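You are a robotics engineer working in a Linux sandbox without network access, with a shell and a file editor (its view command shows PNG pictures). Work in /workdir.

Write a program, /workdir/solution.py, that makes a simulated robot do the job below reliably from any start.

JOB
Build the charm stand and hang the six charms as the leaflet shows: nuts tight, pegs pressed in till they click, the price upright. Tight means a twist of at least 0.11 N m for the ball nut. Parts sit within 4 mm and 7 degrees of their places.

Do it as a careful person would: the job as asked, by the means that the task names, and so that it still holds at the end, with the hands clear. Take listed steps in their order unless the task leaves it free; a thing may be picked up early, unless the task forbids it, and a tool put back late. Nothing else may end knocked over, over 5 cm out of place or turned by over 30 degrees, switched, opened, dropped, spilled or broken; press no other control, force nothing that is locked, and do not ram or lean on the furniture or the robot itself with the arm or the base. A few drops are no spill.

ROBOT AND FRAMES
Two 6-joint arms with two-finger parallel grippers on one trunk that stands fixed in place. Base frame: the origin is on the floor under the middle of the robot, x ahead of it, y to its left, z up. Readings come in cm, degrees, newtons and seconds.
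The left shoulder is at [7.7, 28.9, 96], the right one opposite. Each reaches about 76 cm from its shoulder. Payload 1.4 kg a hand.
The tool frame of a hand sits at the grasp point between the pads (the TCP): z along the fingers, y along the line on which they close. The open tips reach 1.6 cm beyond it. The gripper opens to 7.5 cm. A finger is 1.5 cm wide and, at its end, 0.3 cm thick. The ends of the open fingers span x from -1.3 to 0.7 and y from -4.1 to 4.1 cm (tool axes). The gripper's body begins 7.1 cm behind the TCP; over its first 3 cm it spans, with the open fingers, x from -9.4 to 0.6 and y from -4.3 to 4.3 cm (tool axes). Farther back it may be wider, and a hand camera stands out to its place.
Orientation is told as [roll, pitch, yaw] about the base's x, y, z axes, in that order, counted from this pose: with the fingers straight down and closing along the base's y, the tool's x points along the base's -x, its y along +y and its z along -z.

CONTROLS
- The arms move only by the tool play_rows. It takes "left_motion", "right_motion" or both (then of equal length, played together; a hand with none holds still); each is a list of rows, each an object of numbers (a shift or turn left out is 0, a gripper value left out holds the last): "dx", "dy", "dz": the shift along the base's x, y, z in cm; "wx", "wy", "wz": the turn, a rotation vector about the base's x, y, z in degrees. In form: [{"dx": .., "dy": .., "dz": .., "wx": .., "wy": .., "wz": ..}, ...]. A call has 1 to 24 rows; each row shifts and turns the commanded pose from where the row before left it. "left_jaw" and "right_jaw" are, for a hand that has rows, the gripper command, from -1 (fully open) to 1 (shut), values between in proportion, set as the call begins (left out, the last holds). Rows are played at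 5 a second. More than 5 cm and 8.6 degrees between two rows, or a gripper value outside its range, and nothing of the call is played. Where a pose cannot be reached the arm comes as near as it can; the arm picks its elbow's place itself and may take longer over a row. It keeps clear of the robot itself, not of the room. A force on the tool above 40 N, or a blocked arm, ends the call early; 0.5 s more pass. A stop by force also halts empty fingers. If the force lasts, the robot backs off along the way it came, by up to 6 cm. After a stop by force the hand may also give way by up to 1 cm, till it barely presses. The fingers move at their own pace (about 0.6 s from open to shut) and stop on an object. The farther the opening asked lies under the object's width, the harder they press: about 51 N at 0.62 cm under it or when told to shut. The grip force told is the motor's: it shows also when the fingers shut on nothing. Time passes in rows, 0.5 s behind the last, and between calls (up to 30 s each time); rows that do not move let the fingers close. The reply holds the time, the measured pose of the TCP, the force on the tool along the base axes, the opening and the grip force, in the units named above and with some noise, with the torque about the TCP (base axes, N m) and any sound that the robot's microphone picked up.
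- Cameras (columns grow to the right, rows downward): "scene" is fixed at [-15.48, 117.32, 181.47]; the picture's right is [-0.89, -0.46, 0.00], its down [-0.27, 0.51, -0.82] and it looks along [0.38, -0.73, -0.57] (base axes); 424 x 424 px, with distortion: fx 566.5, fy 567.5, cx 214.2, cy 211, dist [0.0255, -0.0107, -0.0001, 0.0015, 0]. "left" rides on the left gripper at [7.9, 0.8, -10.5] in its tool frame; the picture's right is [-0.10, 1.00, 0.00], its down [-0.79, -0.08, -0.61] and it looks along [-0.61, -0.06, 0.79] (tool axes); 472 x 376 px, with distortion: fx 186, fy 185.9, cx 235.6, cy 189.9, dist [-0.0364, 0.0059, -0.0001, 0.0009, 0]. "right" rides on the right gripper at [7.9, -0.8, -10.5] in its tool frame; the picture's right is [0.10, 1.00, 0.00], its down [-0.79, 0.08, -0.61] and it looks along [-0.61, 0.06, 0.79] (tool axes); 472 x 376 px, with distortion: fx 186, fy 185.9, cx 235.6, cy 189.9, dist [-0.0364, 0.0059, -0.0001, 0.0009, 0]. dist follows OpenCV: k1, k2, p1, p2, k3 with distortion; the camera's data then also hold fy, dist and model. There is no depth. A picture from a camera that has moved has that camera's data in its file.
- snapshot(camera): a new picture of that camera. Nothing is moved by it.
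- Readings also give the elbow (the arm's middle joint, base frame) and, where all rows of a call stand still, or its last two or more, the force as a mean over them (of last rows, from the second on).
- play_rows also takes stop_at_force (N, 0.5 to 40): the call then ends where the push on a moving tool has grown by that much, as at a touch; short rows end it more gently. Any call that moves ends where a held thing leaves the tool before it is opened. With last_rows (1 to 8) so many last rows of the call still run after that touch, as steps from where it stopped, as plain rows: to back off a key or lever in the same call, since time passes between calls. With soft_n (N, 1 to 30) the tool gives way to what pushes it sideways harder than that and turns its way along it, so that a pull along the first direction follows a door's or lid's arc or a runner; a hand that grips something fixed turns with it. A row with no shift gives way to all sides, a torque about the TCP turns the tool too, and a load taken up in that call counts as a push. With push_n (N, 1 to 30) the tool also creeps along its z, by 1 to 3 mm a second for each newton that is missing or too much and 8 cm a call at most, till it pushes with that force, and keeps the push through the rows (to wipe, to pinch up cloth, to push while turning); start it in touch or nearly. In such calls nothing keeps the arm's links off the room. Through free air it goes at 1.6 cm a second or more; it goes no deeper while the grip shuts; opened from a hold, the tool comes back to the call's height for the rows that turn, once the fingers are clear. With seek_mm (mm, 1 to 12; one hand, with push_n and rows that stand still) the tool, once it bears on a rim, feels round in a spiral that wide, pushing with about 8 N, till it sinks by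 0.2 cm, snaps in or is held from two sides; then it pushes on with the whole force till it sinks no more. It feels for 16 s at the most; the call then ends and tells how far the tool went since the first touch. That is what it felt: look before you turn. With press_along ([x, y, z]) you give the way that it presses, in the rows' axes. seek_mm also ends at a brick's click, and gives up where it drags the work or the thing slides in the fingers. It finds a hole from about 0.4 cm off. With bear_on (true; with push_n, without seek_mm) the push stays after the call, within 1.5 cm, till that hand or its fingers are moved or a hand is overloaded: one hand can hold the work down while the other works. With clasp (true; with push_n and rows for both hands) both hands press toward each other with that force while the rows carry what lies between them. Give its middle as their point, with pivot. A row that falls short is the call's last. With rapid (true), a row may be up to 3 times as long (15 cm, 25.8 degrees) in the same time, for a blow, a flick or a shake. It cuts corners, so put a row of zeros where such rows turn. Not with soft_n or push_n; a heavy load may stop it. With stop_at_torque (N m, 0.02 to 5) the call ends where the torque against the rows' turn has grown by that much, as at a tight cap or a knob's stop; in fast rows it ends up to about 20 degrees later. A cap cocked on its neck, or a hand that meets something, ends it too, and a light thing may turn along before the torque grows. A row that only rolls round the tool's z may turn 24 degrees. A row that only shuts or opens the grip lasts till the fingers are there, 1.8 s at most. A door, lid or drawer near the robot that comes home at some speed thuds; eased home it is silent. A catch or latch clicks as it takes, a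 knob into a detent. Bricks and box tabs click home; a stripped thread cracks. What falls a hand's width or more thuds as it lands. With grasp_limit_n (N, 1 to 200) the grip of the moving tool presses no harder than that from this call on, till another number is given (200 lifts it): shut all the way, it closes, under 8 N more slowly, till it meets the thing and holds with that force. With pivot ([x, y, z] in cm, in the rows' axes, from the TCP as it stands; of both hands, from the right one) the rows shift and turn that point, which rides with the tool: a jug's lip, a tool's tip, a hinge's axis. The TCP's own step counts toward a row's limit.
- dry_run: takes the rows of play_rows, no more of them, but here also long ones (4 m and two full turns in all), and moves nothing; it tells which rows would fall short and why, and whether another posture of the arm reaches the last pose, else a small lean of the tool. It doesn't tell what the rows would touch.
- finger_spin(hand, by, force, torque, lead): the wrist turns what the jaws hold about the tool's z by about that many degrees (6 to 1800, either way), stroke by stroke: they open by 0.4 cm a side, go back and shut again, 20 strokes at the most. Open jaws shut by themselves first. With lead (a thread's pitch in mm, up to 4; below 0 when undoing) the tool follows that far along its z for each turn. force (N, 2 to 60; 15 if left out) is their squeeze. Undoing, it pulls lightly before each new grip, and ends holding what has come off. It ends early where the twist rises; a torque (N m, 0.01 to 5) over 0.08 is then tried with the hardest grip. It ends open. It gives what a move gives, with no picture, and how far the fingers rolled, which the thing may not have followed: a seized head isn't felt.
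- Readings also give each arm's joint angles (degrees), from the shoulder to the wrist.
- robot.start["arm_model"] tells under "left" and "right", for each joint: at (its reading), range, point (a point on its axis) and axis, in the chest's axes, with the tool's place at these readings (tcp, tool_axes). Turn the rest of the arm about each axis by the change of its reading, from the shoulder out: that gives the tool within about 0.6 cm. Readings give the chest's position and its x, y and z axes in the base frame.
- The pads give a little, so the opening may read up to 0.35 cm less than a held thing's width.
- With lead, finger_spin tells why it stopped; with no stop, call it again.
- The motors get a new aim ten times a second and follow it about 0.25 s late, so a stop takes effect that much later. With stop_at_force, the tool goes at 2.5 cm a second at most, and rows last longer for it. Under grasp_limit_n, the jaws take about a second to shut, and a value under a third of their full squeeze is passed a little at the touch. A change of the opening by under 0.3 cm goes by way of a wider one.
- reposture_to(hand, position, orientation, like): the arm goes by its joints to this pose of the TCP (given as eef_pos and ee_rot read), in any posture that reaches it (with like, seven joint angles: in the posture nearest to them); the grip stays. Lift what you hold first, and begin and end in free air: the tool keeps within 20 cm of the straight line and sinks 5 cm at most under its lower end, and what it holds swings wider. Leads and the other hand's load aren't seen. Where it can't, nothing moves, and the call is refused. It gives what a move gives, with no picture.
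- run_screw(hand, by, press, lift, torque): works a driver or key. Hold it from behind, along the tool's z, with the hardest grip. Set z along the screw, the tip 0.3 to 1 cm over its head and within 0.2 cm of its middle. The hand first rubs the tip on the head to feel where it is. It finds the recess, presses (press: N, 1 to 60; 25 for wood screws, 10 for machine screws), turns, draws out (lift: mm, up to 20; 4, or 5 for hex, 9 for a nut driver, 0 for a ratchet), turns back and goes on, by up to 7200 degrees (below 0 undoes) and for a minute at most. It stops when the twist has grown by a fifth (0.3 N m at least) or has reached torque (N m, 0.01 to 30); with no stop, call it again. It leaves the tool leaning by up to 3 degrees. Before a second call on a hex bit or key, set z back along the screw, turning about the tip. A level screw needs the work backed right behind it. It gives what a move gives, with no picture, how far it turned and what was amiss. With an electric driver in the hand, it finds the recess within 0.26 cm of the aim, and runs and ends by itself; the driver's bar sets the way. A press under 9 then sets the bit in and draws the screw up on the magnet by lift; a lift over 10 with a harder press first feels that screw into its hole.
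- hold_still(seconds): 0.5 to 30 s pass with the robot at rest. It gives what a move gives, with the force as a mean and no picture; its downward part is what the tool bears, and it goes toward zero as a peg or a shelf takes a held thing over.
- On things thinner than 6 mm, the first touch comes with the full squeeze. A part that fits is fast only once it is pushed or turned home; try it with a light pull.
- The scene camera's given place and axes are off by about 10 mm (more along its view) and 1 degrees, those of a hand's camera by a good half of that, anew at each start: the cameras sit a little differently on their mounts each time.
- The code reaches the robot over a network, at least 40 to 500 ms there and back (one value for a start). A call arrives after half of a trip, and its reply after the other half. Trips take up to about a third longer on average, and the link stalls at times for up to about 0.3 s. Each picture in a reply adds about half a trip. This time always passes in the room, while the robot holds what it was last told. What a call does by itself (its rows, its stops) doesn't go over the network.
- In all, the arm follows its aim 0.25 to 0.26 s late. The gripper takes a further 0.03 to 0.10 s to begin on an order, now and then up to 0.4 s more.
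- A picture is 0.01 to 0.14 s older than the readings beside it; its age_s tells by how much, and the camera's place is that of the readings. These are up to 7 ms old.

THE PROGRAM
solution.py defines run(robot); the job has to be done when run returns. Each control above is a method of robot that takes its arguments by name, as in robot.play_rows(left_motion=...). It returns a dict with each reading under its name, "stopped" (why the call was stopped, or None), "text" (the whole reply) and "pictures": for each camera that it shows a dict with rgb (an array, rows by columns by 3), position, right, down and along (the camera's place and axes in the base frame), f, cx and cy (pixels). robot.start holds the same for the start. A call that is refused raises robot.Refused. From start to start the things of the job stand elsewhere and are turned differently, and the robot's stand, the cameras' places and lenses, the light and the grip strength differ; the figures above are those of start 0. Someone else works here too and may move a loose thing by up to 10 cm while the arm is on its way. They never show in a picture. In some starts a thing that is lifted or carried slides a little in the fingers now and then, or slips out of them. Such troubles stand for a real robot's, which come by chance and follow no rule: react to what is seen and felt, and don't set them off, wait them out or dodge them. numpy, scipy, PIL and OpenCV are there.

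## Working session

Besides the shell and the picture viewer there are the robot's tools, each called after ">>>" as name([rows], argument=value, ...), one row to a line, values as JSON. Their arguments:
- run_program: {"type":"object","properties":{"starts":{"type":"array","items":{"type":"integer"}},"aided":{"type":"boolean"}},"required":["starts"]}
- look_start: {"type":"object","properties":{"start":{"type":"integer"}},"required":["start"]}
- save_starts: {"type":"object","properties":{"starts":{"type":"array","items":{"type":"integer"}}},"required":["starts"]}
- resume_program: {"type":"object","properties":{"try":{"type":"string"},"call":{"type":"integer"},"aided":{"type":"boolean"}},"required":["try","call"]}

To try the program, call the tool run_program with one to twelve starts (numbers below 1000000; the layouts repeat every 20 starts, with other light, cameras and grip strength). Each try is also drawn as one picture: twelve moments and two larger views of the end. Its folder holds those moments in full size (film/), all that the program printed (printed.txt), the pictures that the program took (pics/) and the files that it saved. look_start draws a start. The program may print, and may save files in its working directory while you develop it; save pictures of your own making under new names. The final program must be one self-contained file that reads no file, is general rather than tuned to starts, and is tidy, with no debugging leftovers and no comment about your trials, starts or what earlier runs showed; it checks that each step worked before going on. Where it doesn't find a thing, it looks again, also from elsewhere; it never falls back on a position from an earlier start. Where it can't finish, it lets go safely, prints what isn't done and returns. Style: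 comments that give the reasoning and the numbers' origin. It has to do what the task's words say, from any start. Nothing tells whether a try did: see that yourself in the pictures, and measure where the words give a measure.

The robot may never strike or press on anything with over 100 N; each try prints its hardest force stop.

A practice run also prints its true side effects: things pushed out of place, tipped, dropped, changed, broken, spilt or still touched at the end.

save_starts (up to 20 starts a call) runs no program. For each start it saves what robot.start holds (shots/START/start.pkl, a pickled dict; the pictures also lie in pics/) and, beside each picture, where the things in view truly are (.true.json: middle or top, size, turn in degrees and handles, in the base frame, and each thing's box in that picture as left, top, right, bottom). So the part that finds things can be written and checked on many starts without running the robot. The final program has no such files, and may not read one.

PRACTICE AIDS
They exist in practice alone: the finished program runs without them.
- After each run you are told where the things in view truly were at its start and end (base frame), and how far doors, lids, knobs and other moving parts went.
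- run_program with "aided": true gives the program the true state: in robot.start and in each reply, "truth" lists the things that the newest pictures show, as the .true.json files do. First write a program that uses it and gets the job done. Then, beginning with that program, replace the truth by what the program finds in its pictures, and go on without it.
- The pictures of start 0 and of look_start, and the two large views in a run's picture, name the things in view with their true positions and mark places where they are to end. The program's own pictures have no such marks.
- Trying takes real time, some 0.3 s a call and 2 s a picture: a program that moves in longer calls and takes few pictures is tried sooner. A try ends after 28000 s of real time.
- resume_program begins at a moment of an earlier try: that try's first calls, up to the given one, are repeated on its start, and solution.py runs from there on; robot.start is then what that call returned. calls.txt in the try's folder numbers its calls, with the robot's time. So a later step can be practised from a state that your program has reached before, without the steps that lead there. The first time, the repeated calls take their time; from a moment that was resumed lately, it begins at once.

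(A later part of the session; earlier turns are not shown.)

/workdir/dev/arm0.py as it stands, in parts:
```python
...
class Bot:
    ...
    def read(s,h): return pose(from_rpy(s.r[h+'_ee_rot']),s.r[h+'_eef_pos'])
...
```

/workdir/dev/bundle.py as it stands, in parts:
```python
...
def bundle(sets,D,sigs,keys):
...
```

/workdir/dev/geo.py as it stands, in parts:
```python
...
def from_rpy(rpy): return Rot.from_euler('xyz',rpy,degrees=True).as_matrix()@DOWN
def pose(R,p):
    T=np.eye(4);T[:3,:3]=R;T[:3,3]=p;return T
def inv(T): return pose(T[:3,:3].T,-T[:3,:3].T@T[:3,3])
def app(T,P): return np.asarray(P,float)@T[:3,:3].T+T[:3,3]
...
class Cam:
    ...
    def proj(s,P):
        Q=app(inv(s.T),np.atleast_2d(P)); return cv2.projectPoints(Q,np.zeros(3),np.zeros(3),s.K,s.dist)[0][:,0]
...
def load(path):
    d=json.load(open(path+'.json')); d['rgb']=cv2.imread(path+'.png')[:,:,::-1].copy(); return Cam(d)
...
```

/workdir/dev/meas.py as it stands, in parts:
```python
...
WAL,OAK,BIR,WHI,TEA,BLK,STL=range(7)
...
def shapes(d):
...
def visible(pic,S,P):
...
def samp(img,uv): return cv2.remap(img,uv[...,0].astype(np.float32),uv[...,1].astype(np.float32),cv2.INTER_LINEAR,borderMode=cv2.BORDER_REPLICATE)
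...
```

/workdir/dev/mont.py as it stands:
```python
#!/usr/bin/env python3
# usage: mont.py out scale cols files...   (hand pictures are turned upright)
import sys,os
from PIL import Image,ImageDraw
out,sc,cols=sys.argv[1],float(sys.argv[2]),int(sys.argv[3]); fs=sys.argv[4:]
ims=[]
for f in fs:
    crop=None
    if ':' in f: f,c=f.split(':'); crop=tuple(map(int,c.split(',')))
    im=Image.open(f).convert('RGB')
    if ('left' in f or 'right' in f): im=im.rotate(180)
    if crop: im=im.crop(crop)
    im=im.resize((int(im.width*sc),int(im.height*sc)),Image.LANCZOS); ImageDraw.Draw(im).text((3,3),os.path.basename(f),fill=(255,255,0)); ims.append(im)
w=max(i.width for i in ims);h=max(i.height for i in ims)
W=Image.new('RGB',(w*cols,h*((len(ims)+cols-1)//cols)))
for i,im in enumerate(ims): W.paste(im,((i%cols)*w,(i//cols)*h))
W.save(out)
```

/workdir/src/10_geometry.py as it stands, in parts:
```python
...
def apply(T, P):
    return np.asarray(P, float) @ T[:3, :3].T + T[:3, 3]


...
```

>>> run_program(starts=[14,0], aided=true)

```text
start 14: the program ran to its end; ended at 66 s after 54 calls; force stops 0; side effects: none; picture: runs/009_start14/film.png
truly, at the start (base frame, cm): stand plinth middle [55.5, -4.7, 74.9], turned -89.0 degrees; stand post middle [55.6, 26.2, 83.5], turned -91.0 degrees; stand post middle [55.4, 19.2, 83.5], turned -91.0 degrees; peg rail middle [31.1, -0.7, 75.2], turned -94.0 degrees; star charm middle [47.6, -38.8, 77.8], turned -84.0 degrees; flower charm middle [38.1, -34.1, 77.9], turned -84.0 degrees; cloud charm middle [56.6, -37.9, 77.5], turned -84.0 degrees; butterfly charm middle [47.1, -33.2, 77.8], turned -84.0 degrees; tree charm middle [38.7, -39.7, 77.8], turned -84.0 degrees; house charm middle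 [56.0, -32.4, 77.8], turned -84.0 degrees; header sign middle [47.0, 22.9, 77.9], turned -91.0 degrees; price board middle [39.0, 23.0, 77.7], turned -91.0 degrees; ball nut middle [66.6, 21.8, 75.2], turned 55.0 degrees; ball nut middle [29.5, 24.9, 75.2], turned 180.0 degrees; charm peg middle [38.4, -1.9, 75.8], turned -73.0 degrees; charm peg middle [39.5, -5.8, 75.8], turned -73.0 degrees
truly, at the end (base frame, cm): stand plinth middle [55.5, -4.7, 74.9], turned -89.0 degrees; stand post middle [55.6, 26.2, 83.5], turned -91.0 degrees; stand post middle [55.4, 19.2, 83.5], turned -91.0 degrees; peg rail middle [31.1, -0.7, 75.2], turned -94.0 degrees; star charm middle [47.6, -38.8, 77.8], turned -84.0 degrees; flower charm middle [38.1, -34.1, 77.9], turned -84.0 degrees; cloud charm middle [56.6, -37.9, 77.5], turned -84.0 degrees; butterfly charm middle [47.1, -33.2, 77.8], turned -84.0 degrees; tree charm middle [38.7, -39.7, 77.8], turned -84.0 degrees; house charm middle [56.0, -32.4, 77.8], turned -84.0 degrees; header sign middle [47.0, 22.9, 77.9], turned -91.0 degrees; price board middle [39.0, 23.0, 77.7], turned -91.0 degrees; ball nut middle [66.6, 21.8, 75.2], turned 55.0 degrees; ball nut middle [29.5, 24.9, 75.2], turned 180.0 degrees; charm peg middle [38.4, -1.9, 75.8], turned -73.0 degrees; charm peg middle [39.5, -5.8, 75.8], turned -73.0 degrees

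start 0: the program ran to its end; ended at 63 s after 54 calls; force stops 0; side effects: none; picture: runs/009_start0/film.png
truly, at the start (base frame, cm): stand plinth middle [65.1, -6.6, 74.9], turned -89.0 degrees; stand post middle [66.0, 23.4, 83.5], turned -89.0 degrees; stand post middle [66.1, 16.4, 83.5], turned -89.0 degrees; peg rail middle [41.6, 6.8, 75.2], turned -91.0 degrees; star charm middle [58.1, -34.5, 77.8], turned -95.0 degrees; flower charm middle [49.7, -28.1, 77.9], turned -95.0 degrees; cloud charm middle [67.1, -35.3, 77.5], turned -95.0 degrees; butterfly charm middle [58.6, -29.0, 77.8], turned -95.0 degrees; tree charm middle [49.2, -33.7, 77.8], turned -95.0 degrees; house charm middle [67.6, -29.8, 77.8], turned -95.0 degrees; header sign middle [57.6, 19.7, 77.9], turned -89.0 degrees; price board middle [49.6, 19.5, 77.7], turned -89.0 degrees; ball nut middle [39.8, 27.7, 75.2], turned 30.0 degrees; ball nut middle [54.6, 29.6, 75.2], turned 90.0 degrees; charm peg middle [49.6, 3.5, 75.8], turned -97.0 degrees; charm peg middle [49.1, -0.5, 75.8], turned -97.0 degrees
truly, at the end (base frame, cm): stand plinth middle [65.1, -6.6, 74.9], turned -89.0 degrees; stand post middle [66.0, 23.4, 83.5], turned -89.0 degrees; stand post middle [66.1, 16.4, 83.5], turned -89.0 degrees; peg rail middle [41.6, 6.8, 75.2], turned -91.0 degrees; star charm middle [58.1, -34.5, 77.8], turned -95.0 degrees; flower charm middle [49.7, -28.1, 77.9], turned -95.0 degrees; cloud charm middle [67.1, -35.3, 77.5], turned -95.0 degrees; butterfly charm middle [58.6, -29.0, 77.8], turned -95.0 degrees; tree charm middle [49.2, -33.7, 77.8], turned -95.0 degrees; house charm middle [67.6, -29.8, 77.8], turned -95.0 degrees; header sign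 middle [57.6, 19.7, 77.9], turned -89.0 degrees; price board middle [49.6, 19.5, 77.7], turned -89.0 degrees; ball nut middle [39.8, 27.7, 75.2], turned 30.0 degrees; ball nut middle [54.6, 29.6, 75.2], turned 90.0 degrees; charm peg middle [49.6, 3.5, 75.8], turned -97.0 degrees; charm peg middle [49.1, -0.5, 75.8], turned -97.0 degrees
```

```bash
cd /workdir; F=($(ls runs/009_start14/pics/*t.png | tail -n 24)); python3 dev/mont.py v/a.png 1 4 ${F[@]:10:14} ${F[0]} ${F[4]}
```

```text
(no output)
```

View /workdir/v/a.png

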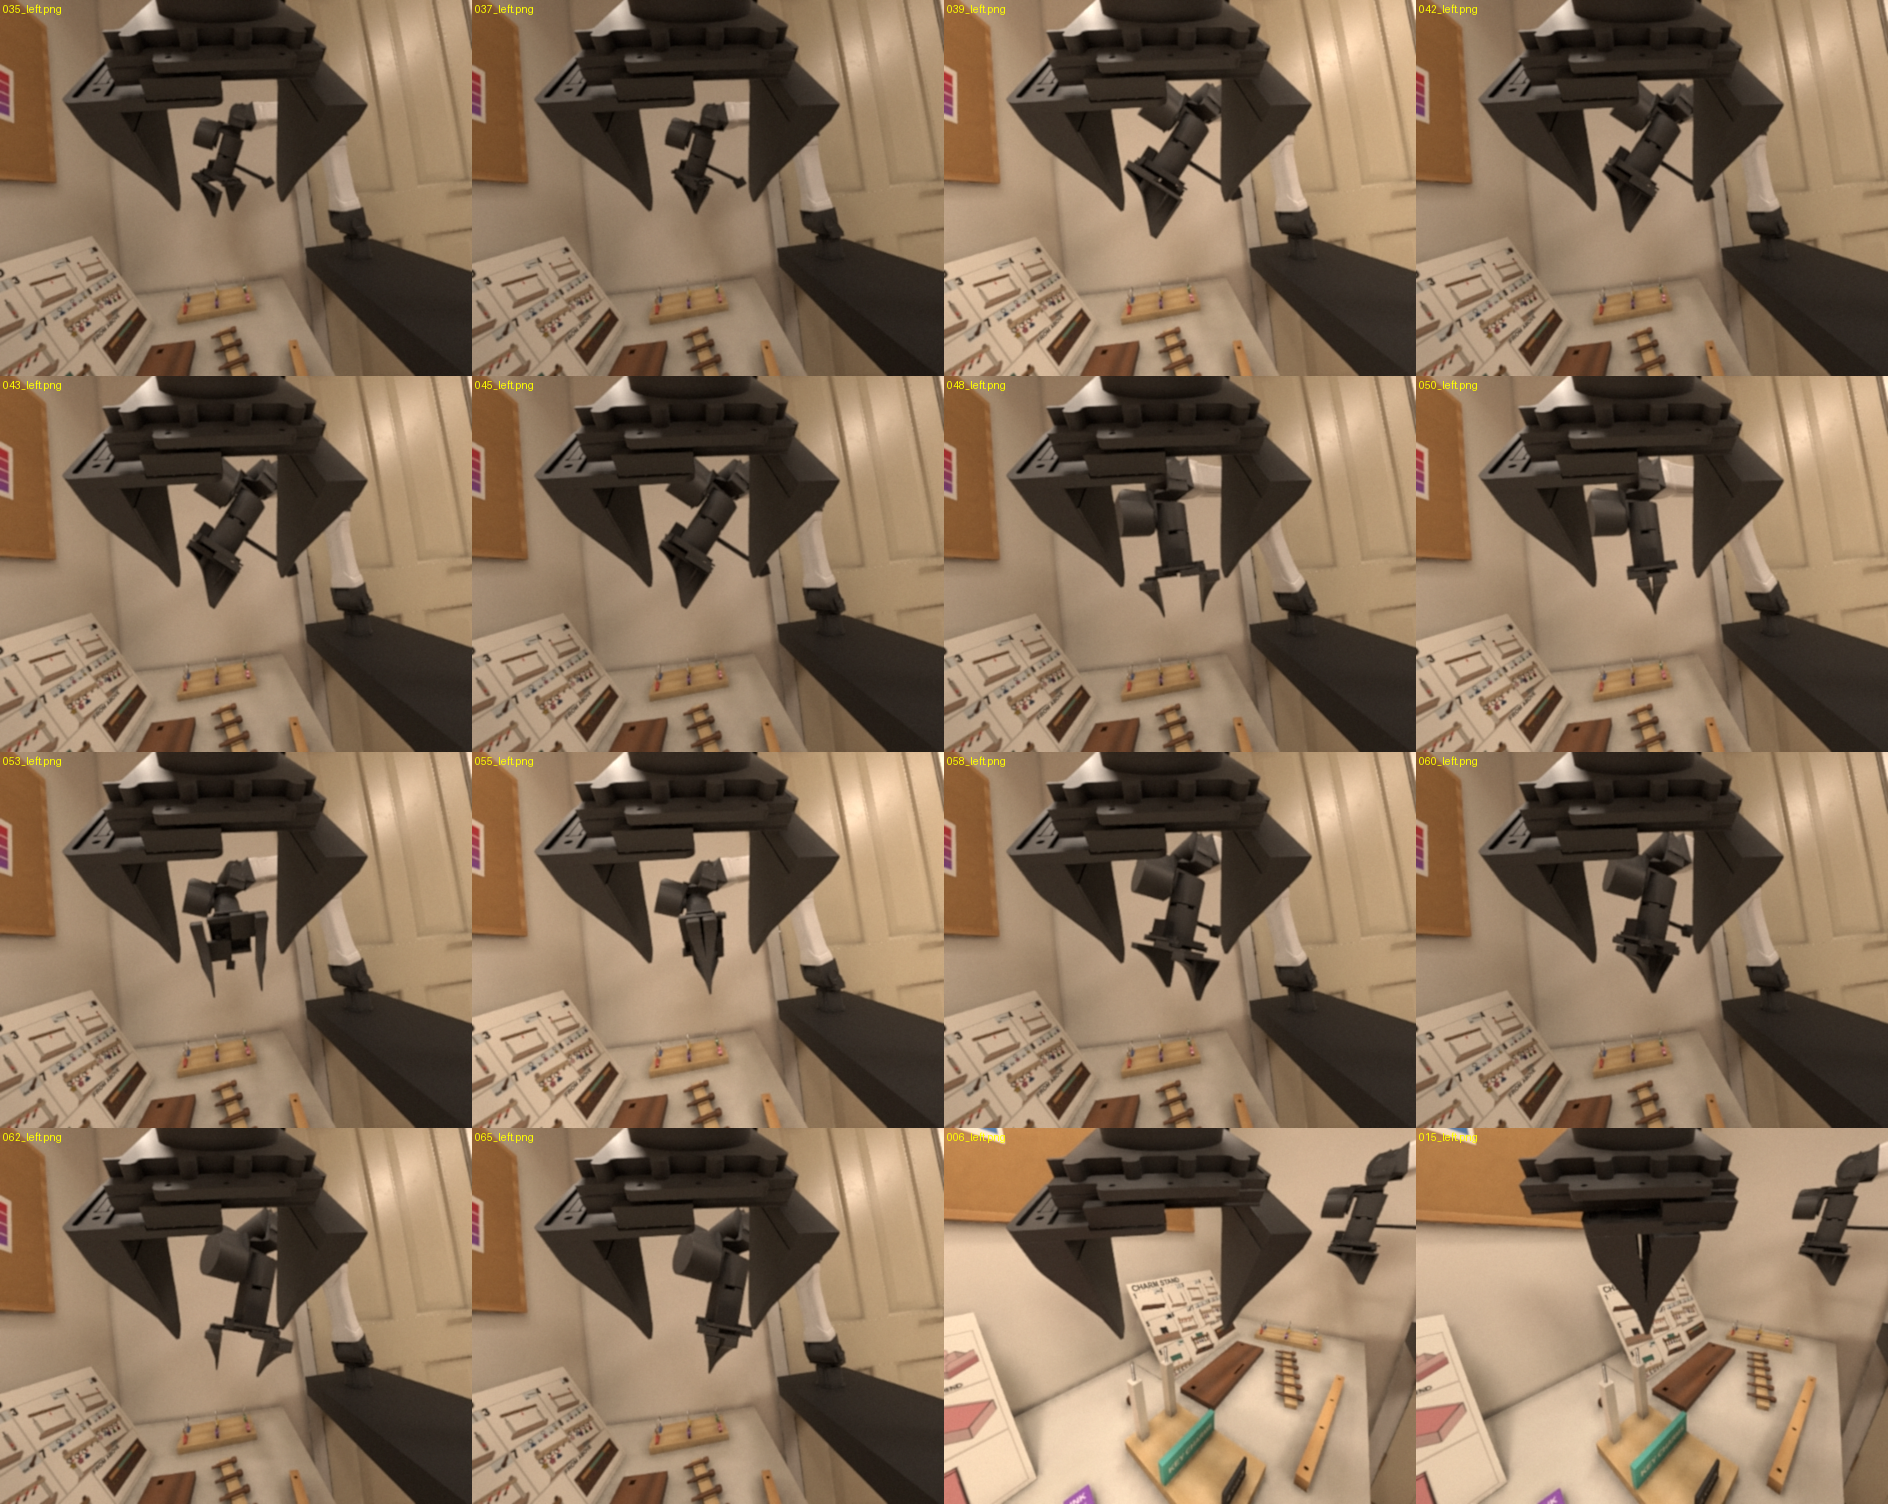

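```bash
cd /workdir; cat > /tmp/g.py <<'EOF'
import sys; sys.path.insert(0,'/workdir/dev')
from geo import *
L=[e for e in pickle.load(open('runs/009_start14/log.pkl','rb')) if 'snap' in e]
ims=[]
for i,ax in ((14,0),(15,0),(16,1),(17,1)):
    e=L[i]; c=Cam(e['pic']); T=pose(from_rpy(e['r']['right_ee_rot']),e['r']['right_eef_pos'])
    print(app(inv(T),c.T[:3,3]),e['r']['right_gripper_width'])
    # rectify on the tool's x-z plane (y=0) or y-z plane (x=-2)
    s=32; a,z=np.meshgrid(np.arange(-14,14,1/s),np.arange(-23,5,1/s))
    P=np.stack([a,0*a,z],-1) if ax==0 else np.stack([0*a-3,a,z],-1)
    uv=c.proj(app(T,P.reshape(-1,3))).reshape(*a.shape,2).astype(np.float32)
    im=cv2.remap(c.rgb[:,:,::-1].copy(),uv[...,0],uv[...,1],cv2.INTER_CUBIC); im=(255*(im/255)**.55).astype(np.uint8)
    for k in range(-22,15,2):
        cv2.line(im,((k+14)*s,0),((k+14)*s,2000),(0,0,255) if k==0 else (0,160,0),1); cv2.line(im,(0,(k+23)*s),(2000,(k+23)*s),(0,0,255) if k==0 else (0,160,0),1)
    ims.append(im)
cv2.imwrite('v/a.png',np.vstack([np.hstack(ims[:2]),np.hstack(ims[2:])]))
ims=[]
for i in (5,6,7,9):
    e=L[i]; im=(255*(e['pic']['rgb'][:,:,::-1]/255)**.5).astype(np.uint8)[150:376,60:420]; im=cv2.resize(im,None,fx=2.6,fy=2.6,interpolation=cv2.INTER_CUBIC); ims.append(im); print(e['r']['right_gripper_width'])
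cv2.imwrite('v/b.png',np.vstack([np.hstack(ims[:2]),np.hstack(ims[2:])]))
EOF
python3 /tmp/g.py
```

```text
[ 1.07 33.61 -6.8 ] 0.0
[ 1.02 33.6  -6.82] 0.0
[-37.66   1.3   -7.08] 7.48
[-37.64   1.13  -7.01] 0.0
7.5
5.59
3.79
0.0
```

View /workdir/v/a.png

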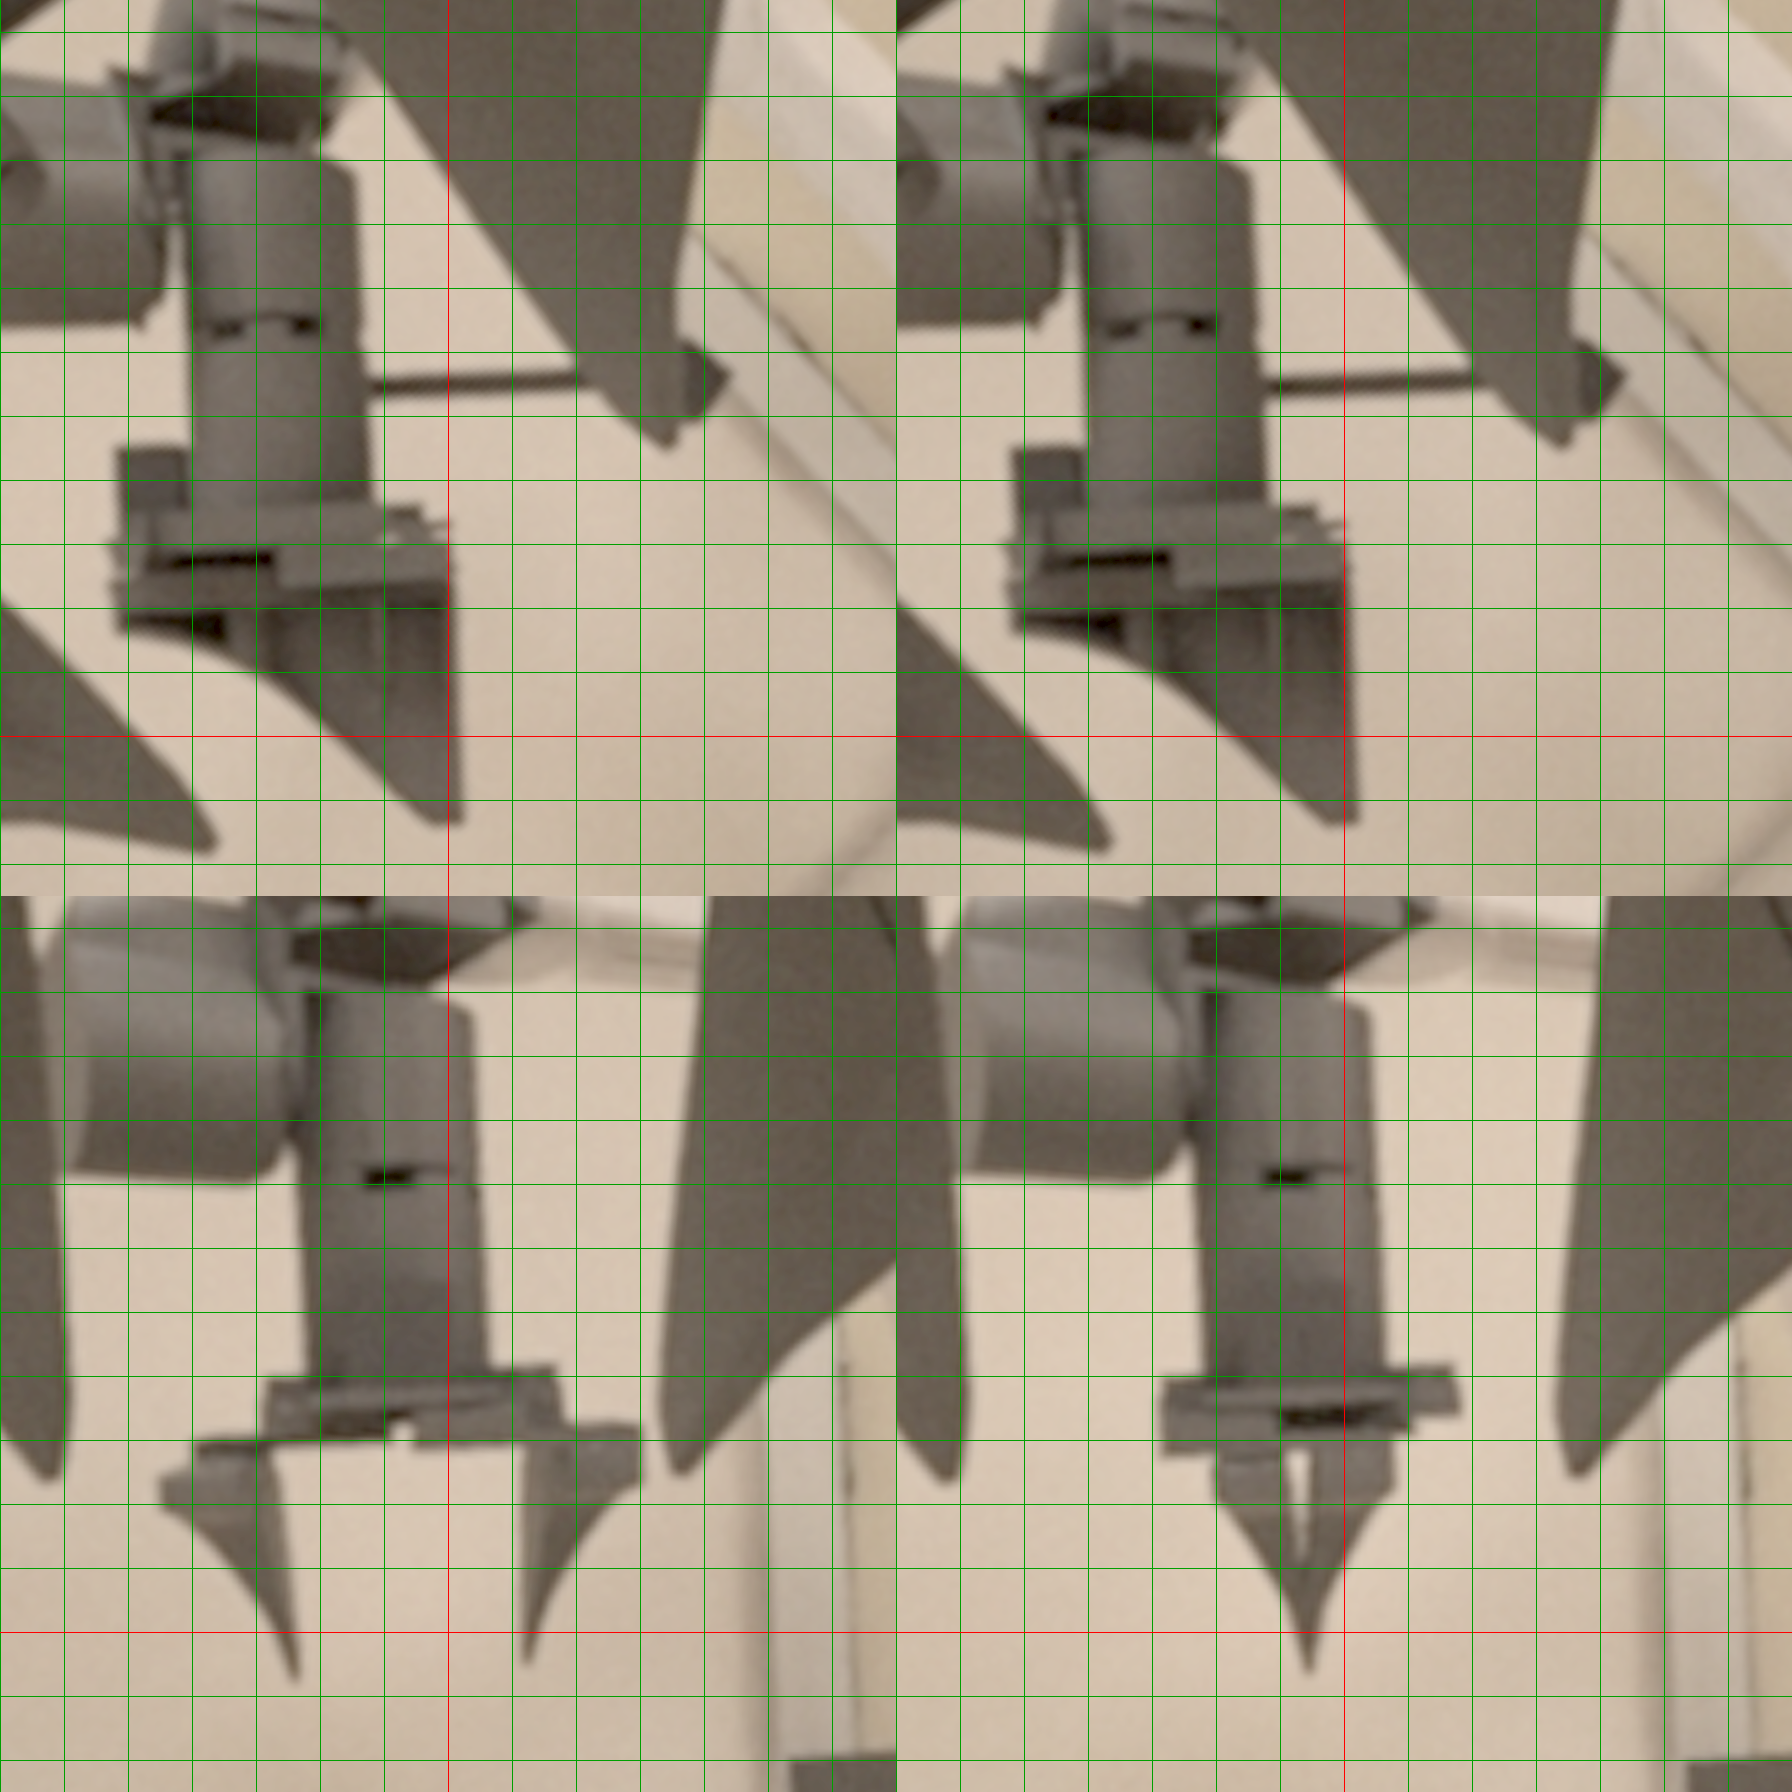

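View /workdir/v/b.png

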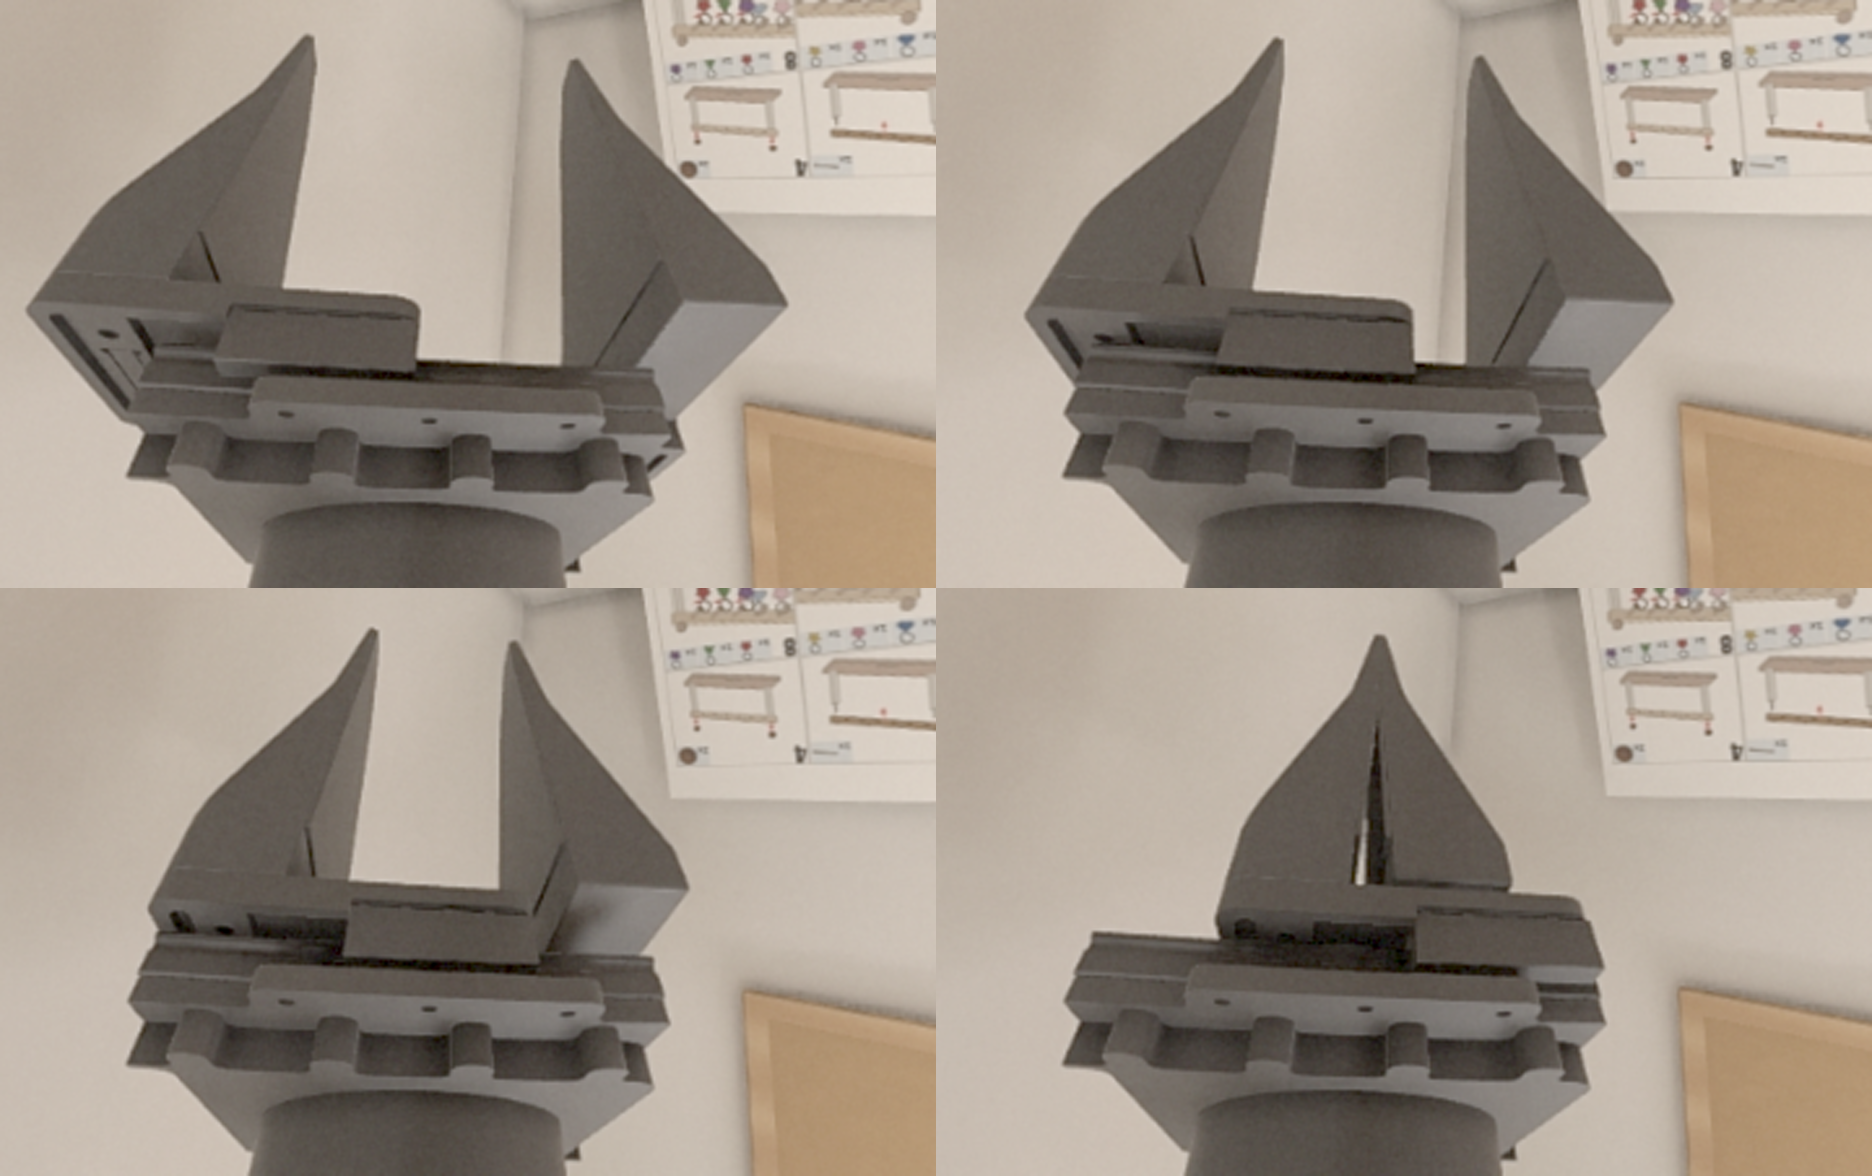

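```bash
cd /workdir
cat > /tmp/c.py <<'EOF'
__name__='x'; exec(open('/workdir/dev/bundle.py').read()); import __main__; __main__.Pic=Pic
sets,D=pickle.load(open('/workdir/dev/bundle.pkl','rb')); S=shapes(D); print({k:round(float(v),2) for k,v in D.items()})
names='WAL OAK BIR WHI TEA BLK STL'.split()
allv={}
for pics,P,_ in sets:
  for hand in HANDS:
    W=[];acc={}
    for pic in pics:
        if pic.hand!=hand: continue
        I=cv2.GaussianBlur(pic.img,(0,0),.7); Lg=np.log(I+.02)
        F=np.dstack([Lg[...,0]-Lg[...,1],Lg[...,1]-Lg[...,2],Lg[...,1]])
        g=np.stack(np.meshgrid(np.arange(30,70,1.),np.arange(-35,35,1.),[74.]),-1).reshape(-1,3); Q=apply(inv(pic.T),g); uv=pic.proj(Q)
        k=(Q[:,2]>3)&(uv>0).all(1)&(uv<[471,375]).all(1)
        if k.sum()<100: continue
        f=samp(F,uv[k][None])[0]; f=f[f[:,2]>np.percentile(f[:,2],55)]; w=np.median(f,0); W.append(w)
        E,uv,n=visible(pic,S,P)
        for m in range(7):
            k=(E[:,10]==m)&(E[:,11]==OUTLINE)
            if k.sum()>5: acc.setdefault(m,[]).append(samp(F,(uv[k]-2.5*n[k])[None])[0]-w)
    if not W: continue
    print(pics[0].st,hand,'white',np.mean(W,0),'sd',np.std(W,0).round(3),end=' ')
    for m in(0,1,2,4):
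        if m in acc: v=np.vstack(acc[m]); print(names[m],np.median(v,0),end=' ')
    for m in acc: allv.setdefault(m,[]).append(np.vstack(acc[m]))
    print()
for m in allv:
    v=np.vstack(allv[m]); print(names[m],len(v),*[np.percentile(v[:,i],[5,25,50,75,95]) for i in range(3)])
EOF
python3 /tmp/c.py; python3 dev/mont.py v/a.png 5 2 runs/006_start14/pics/038_right.png:140,140,340,330 runs/006_start14/pics/043_right.png:100,150,300,340 runs/006_start17/pics/041_right.png:140,140,340,330 runs/006_start1/pics/039_right.png:140,140,340,330
```

```text
{'hx': 2.19, 'hy': 14.21, 'hs': 1.23, 'sx': -3.43, 'sw': 0.61, 'sl': 6.13, 'ry': 14.21, 'rr': 0.32, 'dy': 4.6, 'dr': 0.31, 'pp': 4.6, 'pr': 0.29, 'pz': 1.32, 'kh': 2.4, 'kx0': -2.0, 'kx1': 18.51, 'kw': 12.81, 'pl': 12.51, 'pz0': 2.2, 'hb': 4.5, 'ch': 1.96, 'cl': 21.98, 'cw': 10.99, 'cx': 0.0, 'gh': 1.35, 'gl': 24.94, 'gw': 2.47, 'gx': -0.34, 'gp': 4.19, 'p0': 1.15, 'pin': 0.28, 'sh': 0.43, 'h0': 2.71, 'h1': 4.15, 'h2': 4.48, 'h3': 0.47, 'pgz': 1.86, 'st': 0.28}
0 left white [ 0.02  0.12 -0.28] sd [0.   0.   0.06] WAL [ 0.24  0.2  -0.85] OAK [ 0.18  0.27 -0.16] BIR [ 0.11  0.21 -0.4 ] TEA [-0.52  0.08 -0.32] 
0 right white [ 0.1   0.17 -0.38] sd [0.02 0.04 0.05] WAL [ 0.27  0.23 -0.95] OAK [ 0.18  0.27 -0.16] BIR [ 0.13  0.24 -0.56] TEA [-0.53  0.09 -0.52] 
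4 left white [ 0.03  0.04 -0.28] sd [0.   0.   0.04] WAL [ 0.26  0.19 -1.04] OAK [ 0.19  0.28 -0.52] BIR [ 0.13  0.22 -0.59] TEA [-0.56  0.07 -0.56] 
4 right white [ 0.04  0.07 -0.4 ] sd [0.   0.   0.08] WAL [ 0.26  0.19 -1.03] OAK [ 0.18  0.24 -0.27] BIR [ 0.13  0.22 -0.46] TEA [-0.51  0.07 -0.48] 
9 left white [ 0.1   0.17 -0.39] sd [0.   0.   0.09] WAL [ 0.26  0.21 -0.84] OAK [ 0.19  0.29 -0.23] BIR [ 0.12  0.22 -0.42] TEA [-0.52  0.09 -0.43] 
9 right white [ 0.06  0.15 -0.33] sd [0.   0.01 0.06] WAL [ 0.26  0.21 -0.97] OAK [ 0.17  0.26 -0.18] BIR [ 0.12  0.23 -0.45] TEA [-0.5   0.1  -0.56] 
12 left white [ 0.08  0.11 -0.47] sd [0.03 0.06 0.08] WAL [ 0.25  0.19 -0.82] OAK [ 0.17  0.26 -0.17] BIR [ 0.11  0.21 -0.45] TEA [-0.55  0.07 -0.37] 
12 right white [ 0.08  0.09 -0.43] sd [0.   0.   0.04] WAL [ 0.27  0.2  -0.91] OAK [ 0.17  0.25 -0.2 ] BIR [ 0.13  0.22 -0.49] TEA [-0.49  0.1  -0.5 ] 
2 left white [ 0.05  0.12 -0.39] sd [0.   0.   0.04] WAL [ 0.25  0.2  -0.8 ] OAK [ 0.18  0.28 -0.22] BIR [ 0.12  0.21 -0.34] TEA [-0.56  0.06 -0.24] 
2 right white [ 0.09  0.14 -0.47] sd [0.   0.02 0.04] WAL [ 0.27  0.21 -0.87] OAK [ 0.17  0.25 -0.08] BIR [ 0.12  0.22 -0.33] TEA [-0.54  0.07 -0.29] 
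15 left white [ 0.03  0.09 -0.09] sd [0.01 0.01 0.06] WAL [ 0.26  0.2  -0.85] OAK [ 0.19  0.27 -0.28] BIR [ 0.13  0.22 -0.46] TEA [-0.47  0.1  -0.43] 
15 right white [ 0.07  0.11 -0.13] sd [0.01 0.01 0.05] WAL [ 0.28  0.21 -0.9 ] OAK [ 0.16  0.24 -0.19] BIR [ 0.13  0.23 -0.43] TEA [-0.48  0.11 -0.5 ] 
11 left white [ 0.09  0.15 -0.33] sd [0.03 0.06 0.06] WAL [ 0.27  0.21 -0.88] OAK [ 0.19  0.29 -0.34] BIR [ 0.12  0.22 -0.49] TEA [-0.56  0.08 -0.38] 
11 right white [ 0.05  0.1  -0.42] sd [0.03 0.05 0.09] WAL [ 0.23  0.17 -0.95] OAK [ 0.18  0.26 -0.31] BIR [ 0.12  0.21 -0.41] TEA [-0.45  0.09 -0.5 ] 
5 left white [ 0.04  0.08 -0.49] sd [0.   0.   0.05] WAL [ 0.26  0.19 -0.86] OAK [ 0.19  0.28 -0.27] BIR [ 0.12  0.22 -0.41] TEA [-0.55  0.06 -0.34] 
5 right white [ 0.05  0.06 -0.48] sd [0.   0.01 0.07] WAL [ 0.26  0.19 -0.93] OAK [ 0.18  0.26 -0.18] BIR [ 0.13  0.22 -0.48] TEA [-0.5   0.07 -0.46] 
14 left white [ 0.14  0.19 -0.53] sd [0.01 0.02 0.08] WAL [ 0.21  0.14 -0.66] OAK [ 0.2   0.27 -0.6 ] BIR [ 0.13  0.22 -0.54] TEA [-0.54  0.07 -0.39] 
14 right white [ 0.09  0.12 -0.54] sd [0.   0.01 0.1 ] WAL [ 0.27  0.21 -1.03] OAK [ 0.19  0.27 -0.39] BIR [ 0.13  0.22 -0.52] TEA [-0.49  0.07 -0.48] 
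WAL 48441 [0.15 0.23 0.26 0.28 0.31] [0.09 0.17 0.2  0.23 0.29] [-1.46 -1.16 -0.91 -0.77 -0.6 ]
OAK 10336 [0.15 0.17 0.18 0.2  0.22] [0.21 0.25 0.27 0.29 0.31] [-0.89 -0.61 -0.24 -0.11 -0.02]
BIR 30772 [0.06 0.11 0.12 0.15 0.21] [0.11 0.2  0.22 0.25 0.3 ] [-1.14 -0.74 -0.45 -0.17  0.  ]
WHI 10361 [-0.01  0.02  0.03  0.05  0.09] [-0.02  0.03  0.06  0.09  0.15] [-0.57 -0.35 -0.26 -0.14  0.02]
TEA 6782 [-0.61 -0.57 -0.52 -0.47 -0.35] [-0.01  0.02  0.07  0.11  0.15] [-0.83 -0.66 -0.42 -0.11  0.07]
BLK 3596 [-0.01  0.03  0.06  0.1   0.18] [-0.02  0.03  0.09  0.16  0.3 ] [-1.92 -1.65 -1.42 -1.15 -0.88]
STL 2691 [-0.03 -0.01 -0.    0.01  0.05] [-0.08 -0.04 -0.02 -0.    0.02] [-0.5  -0.29 -0.17 -0.07  0.09]
```

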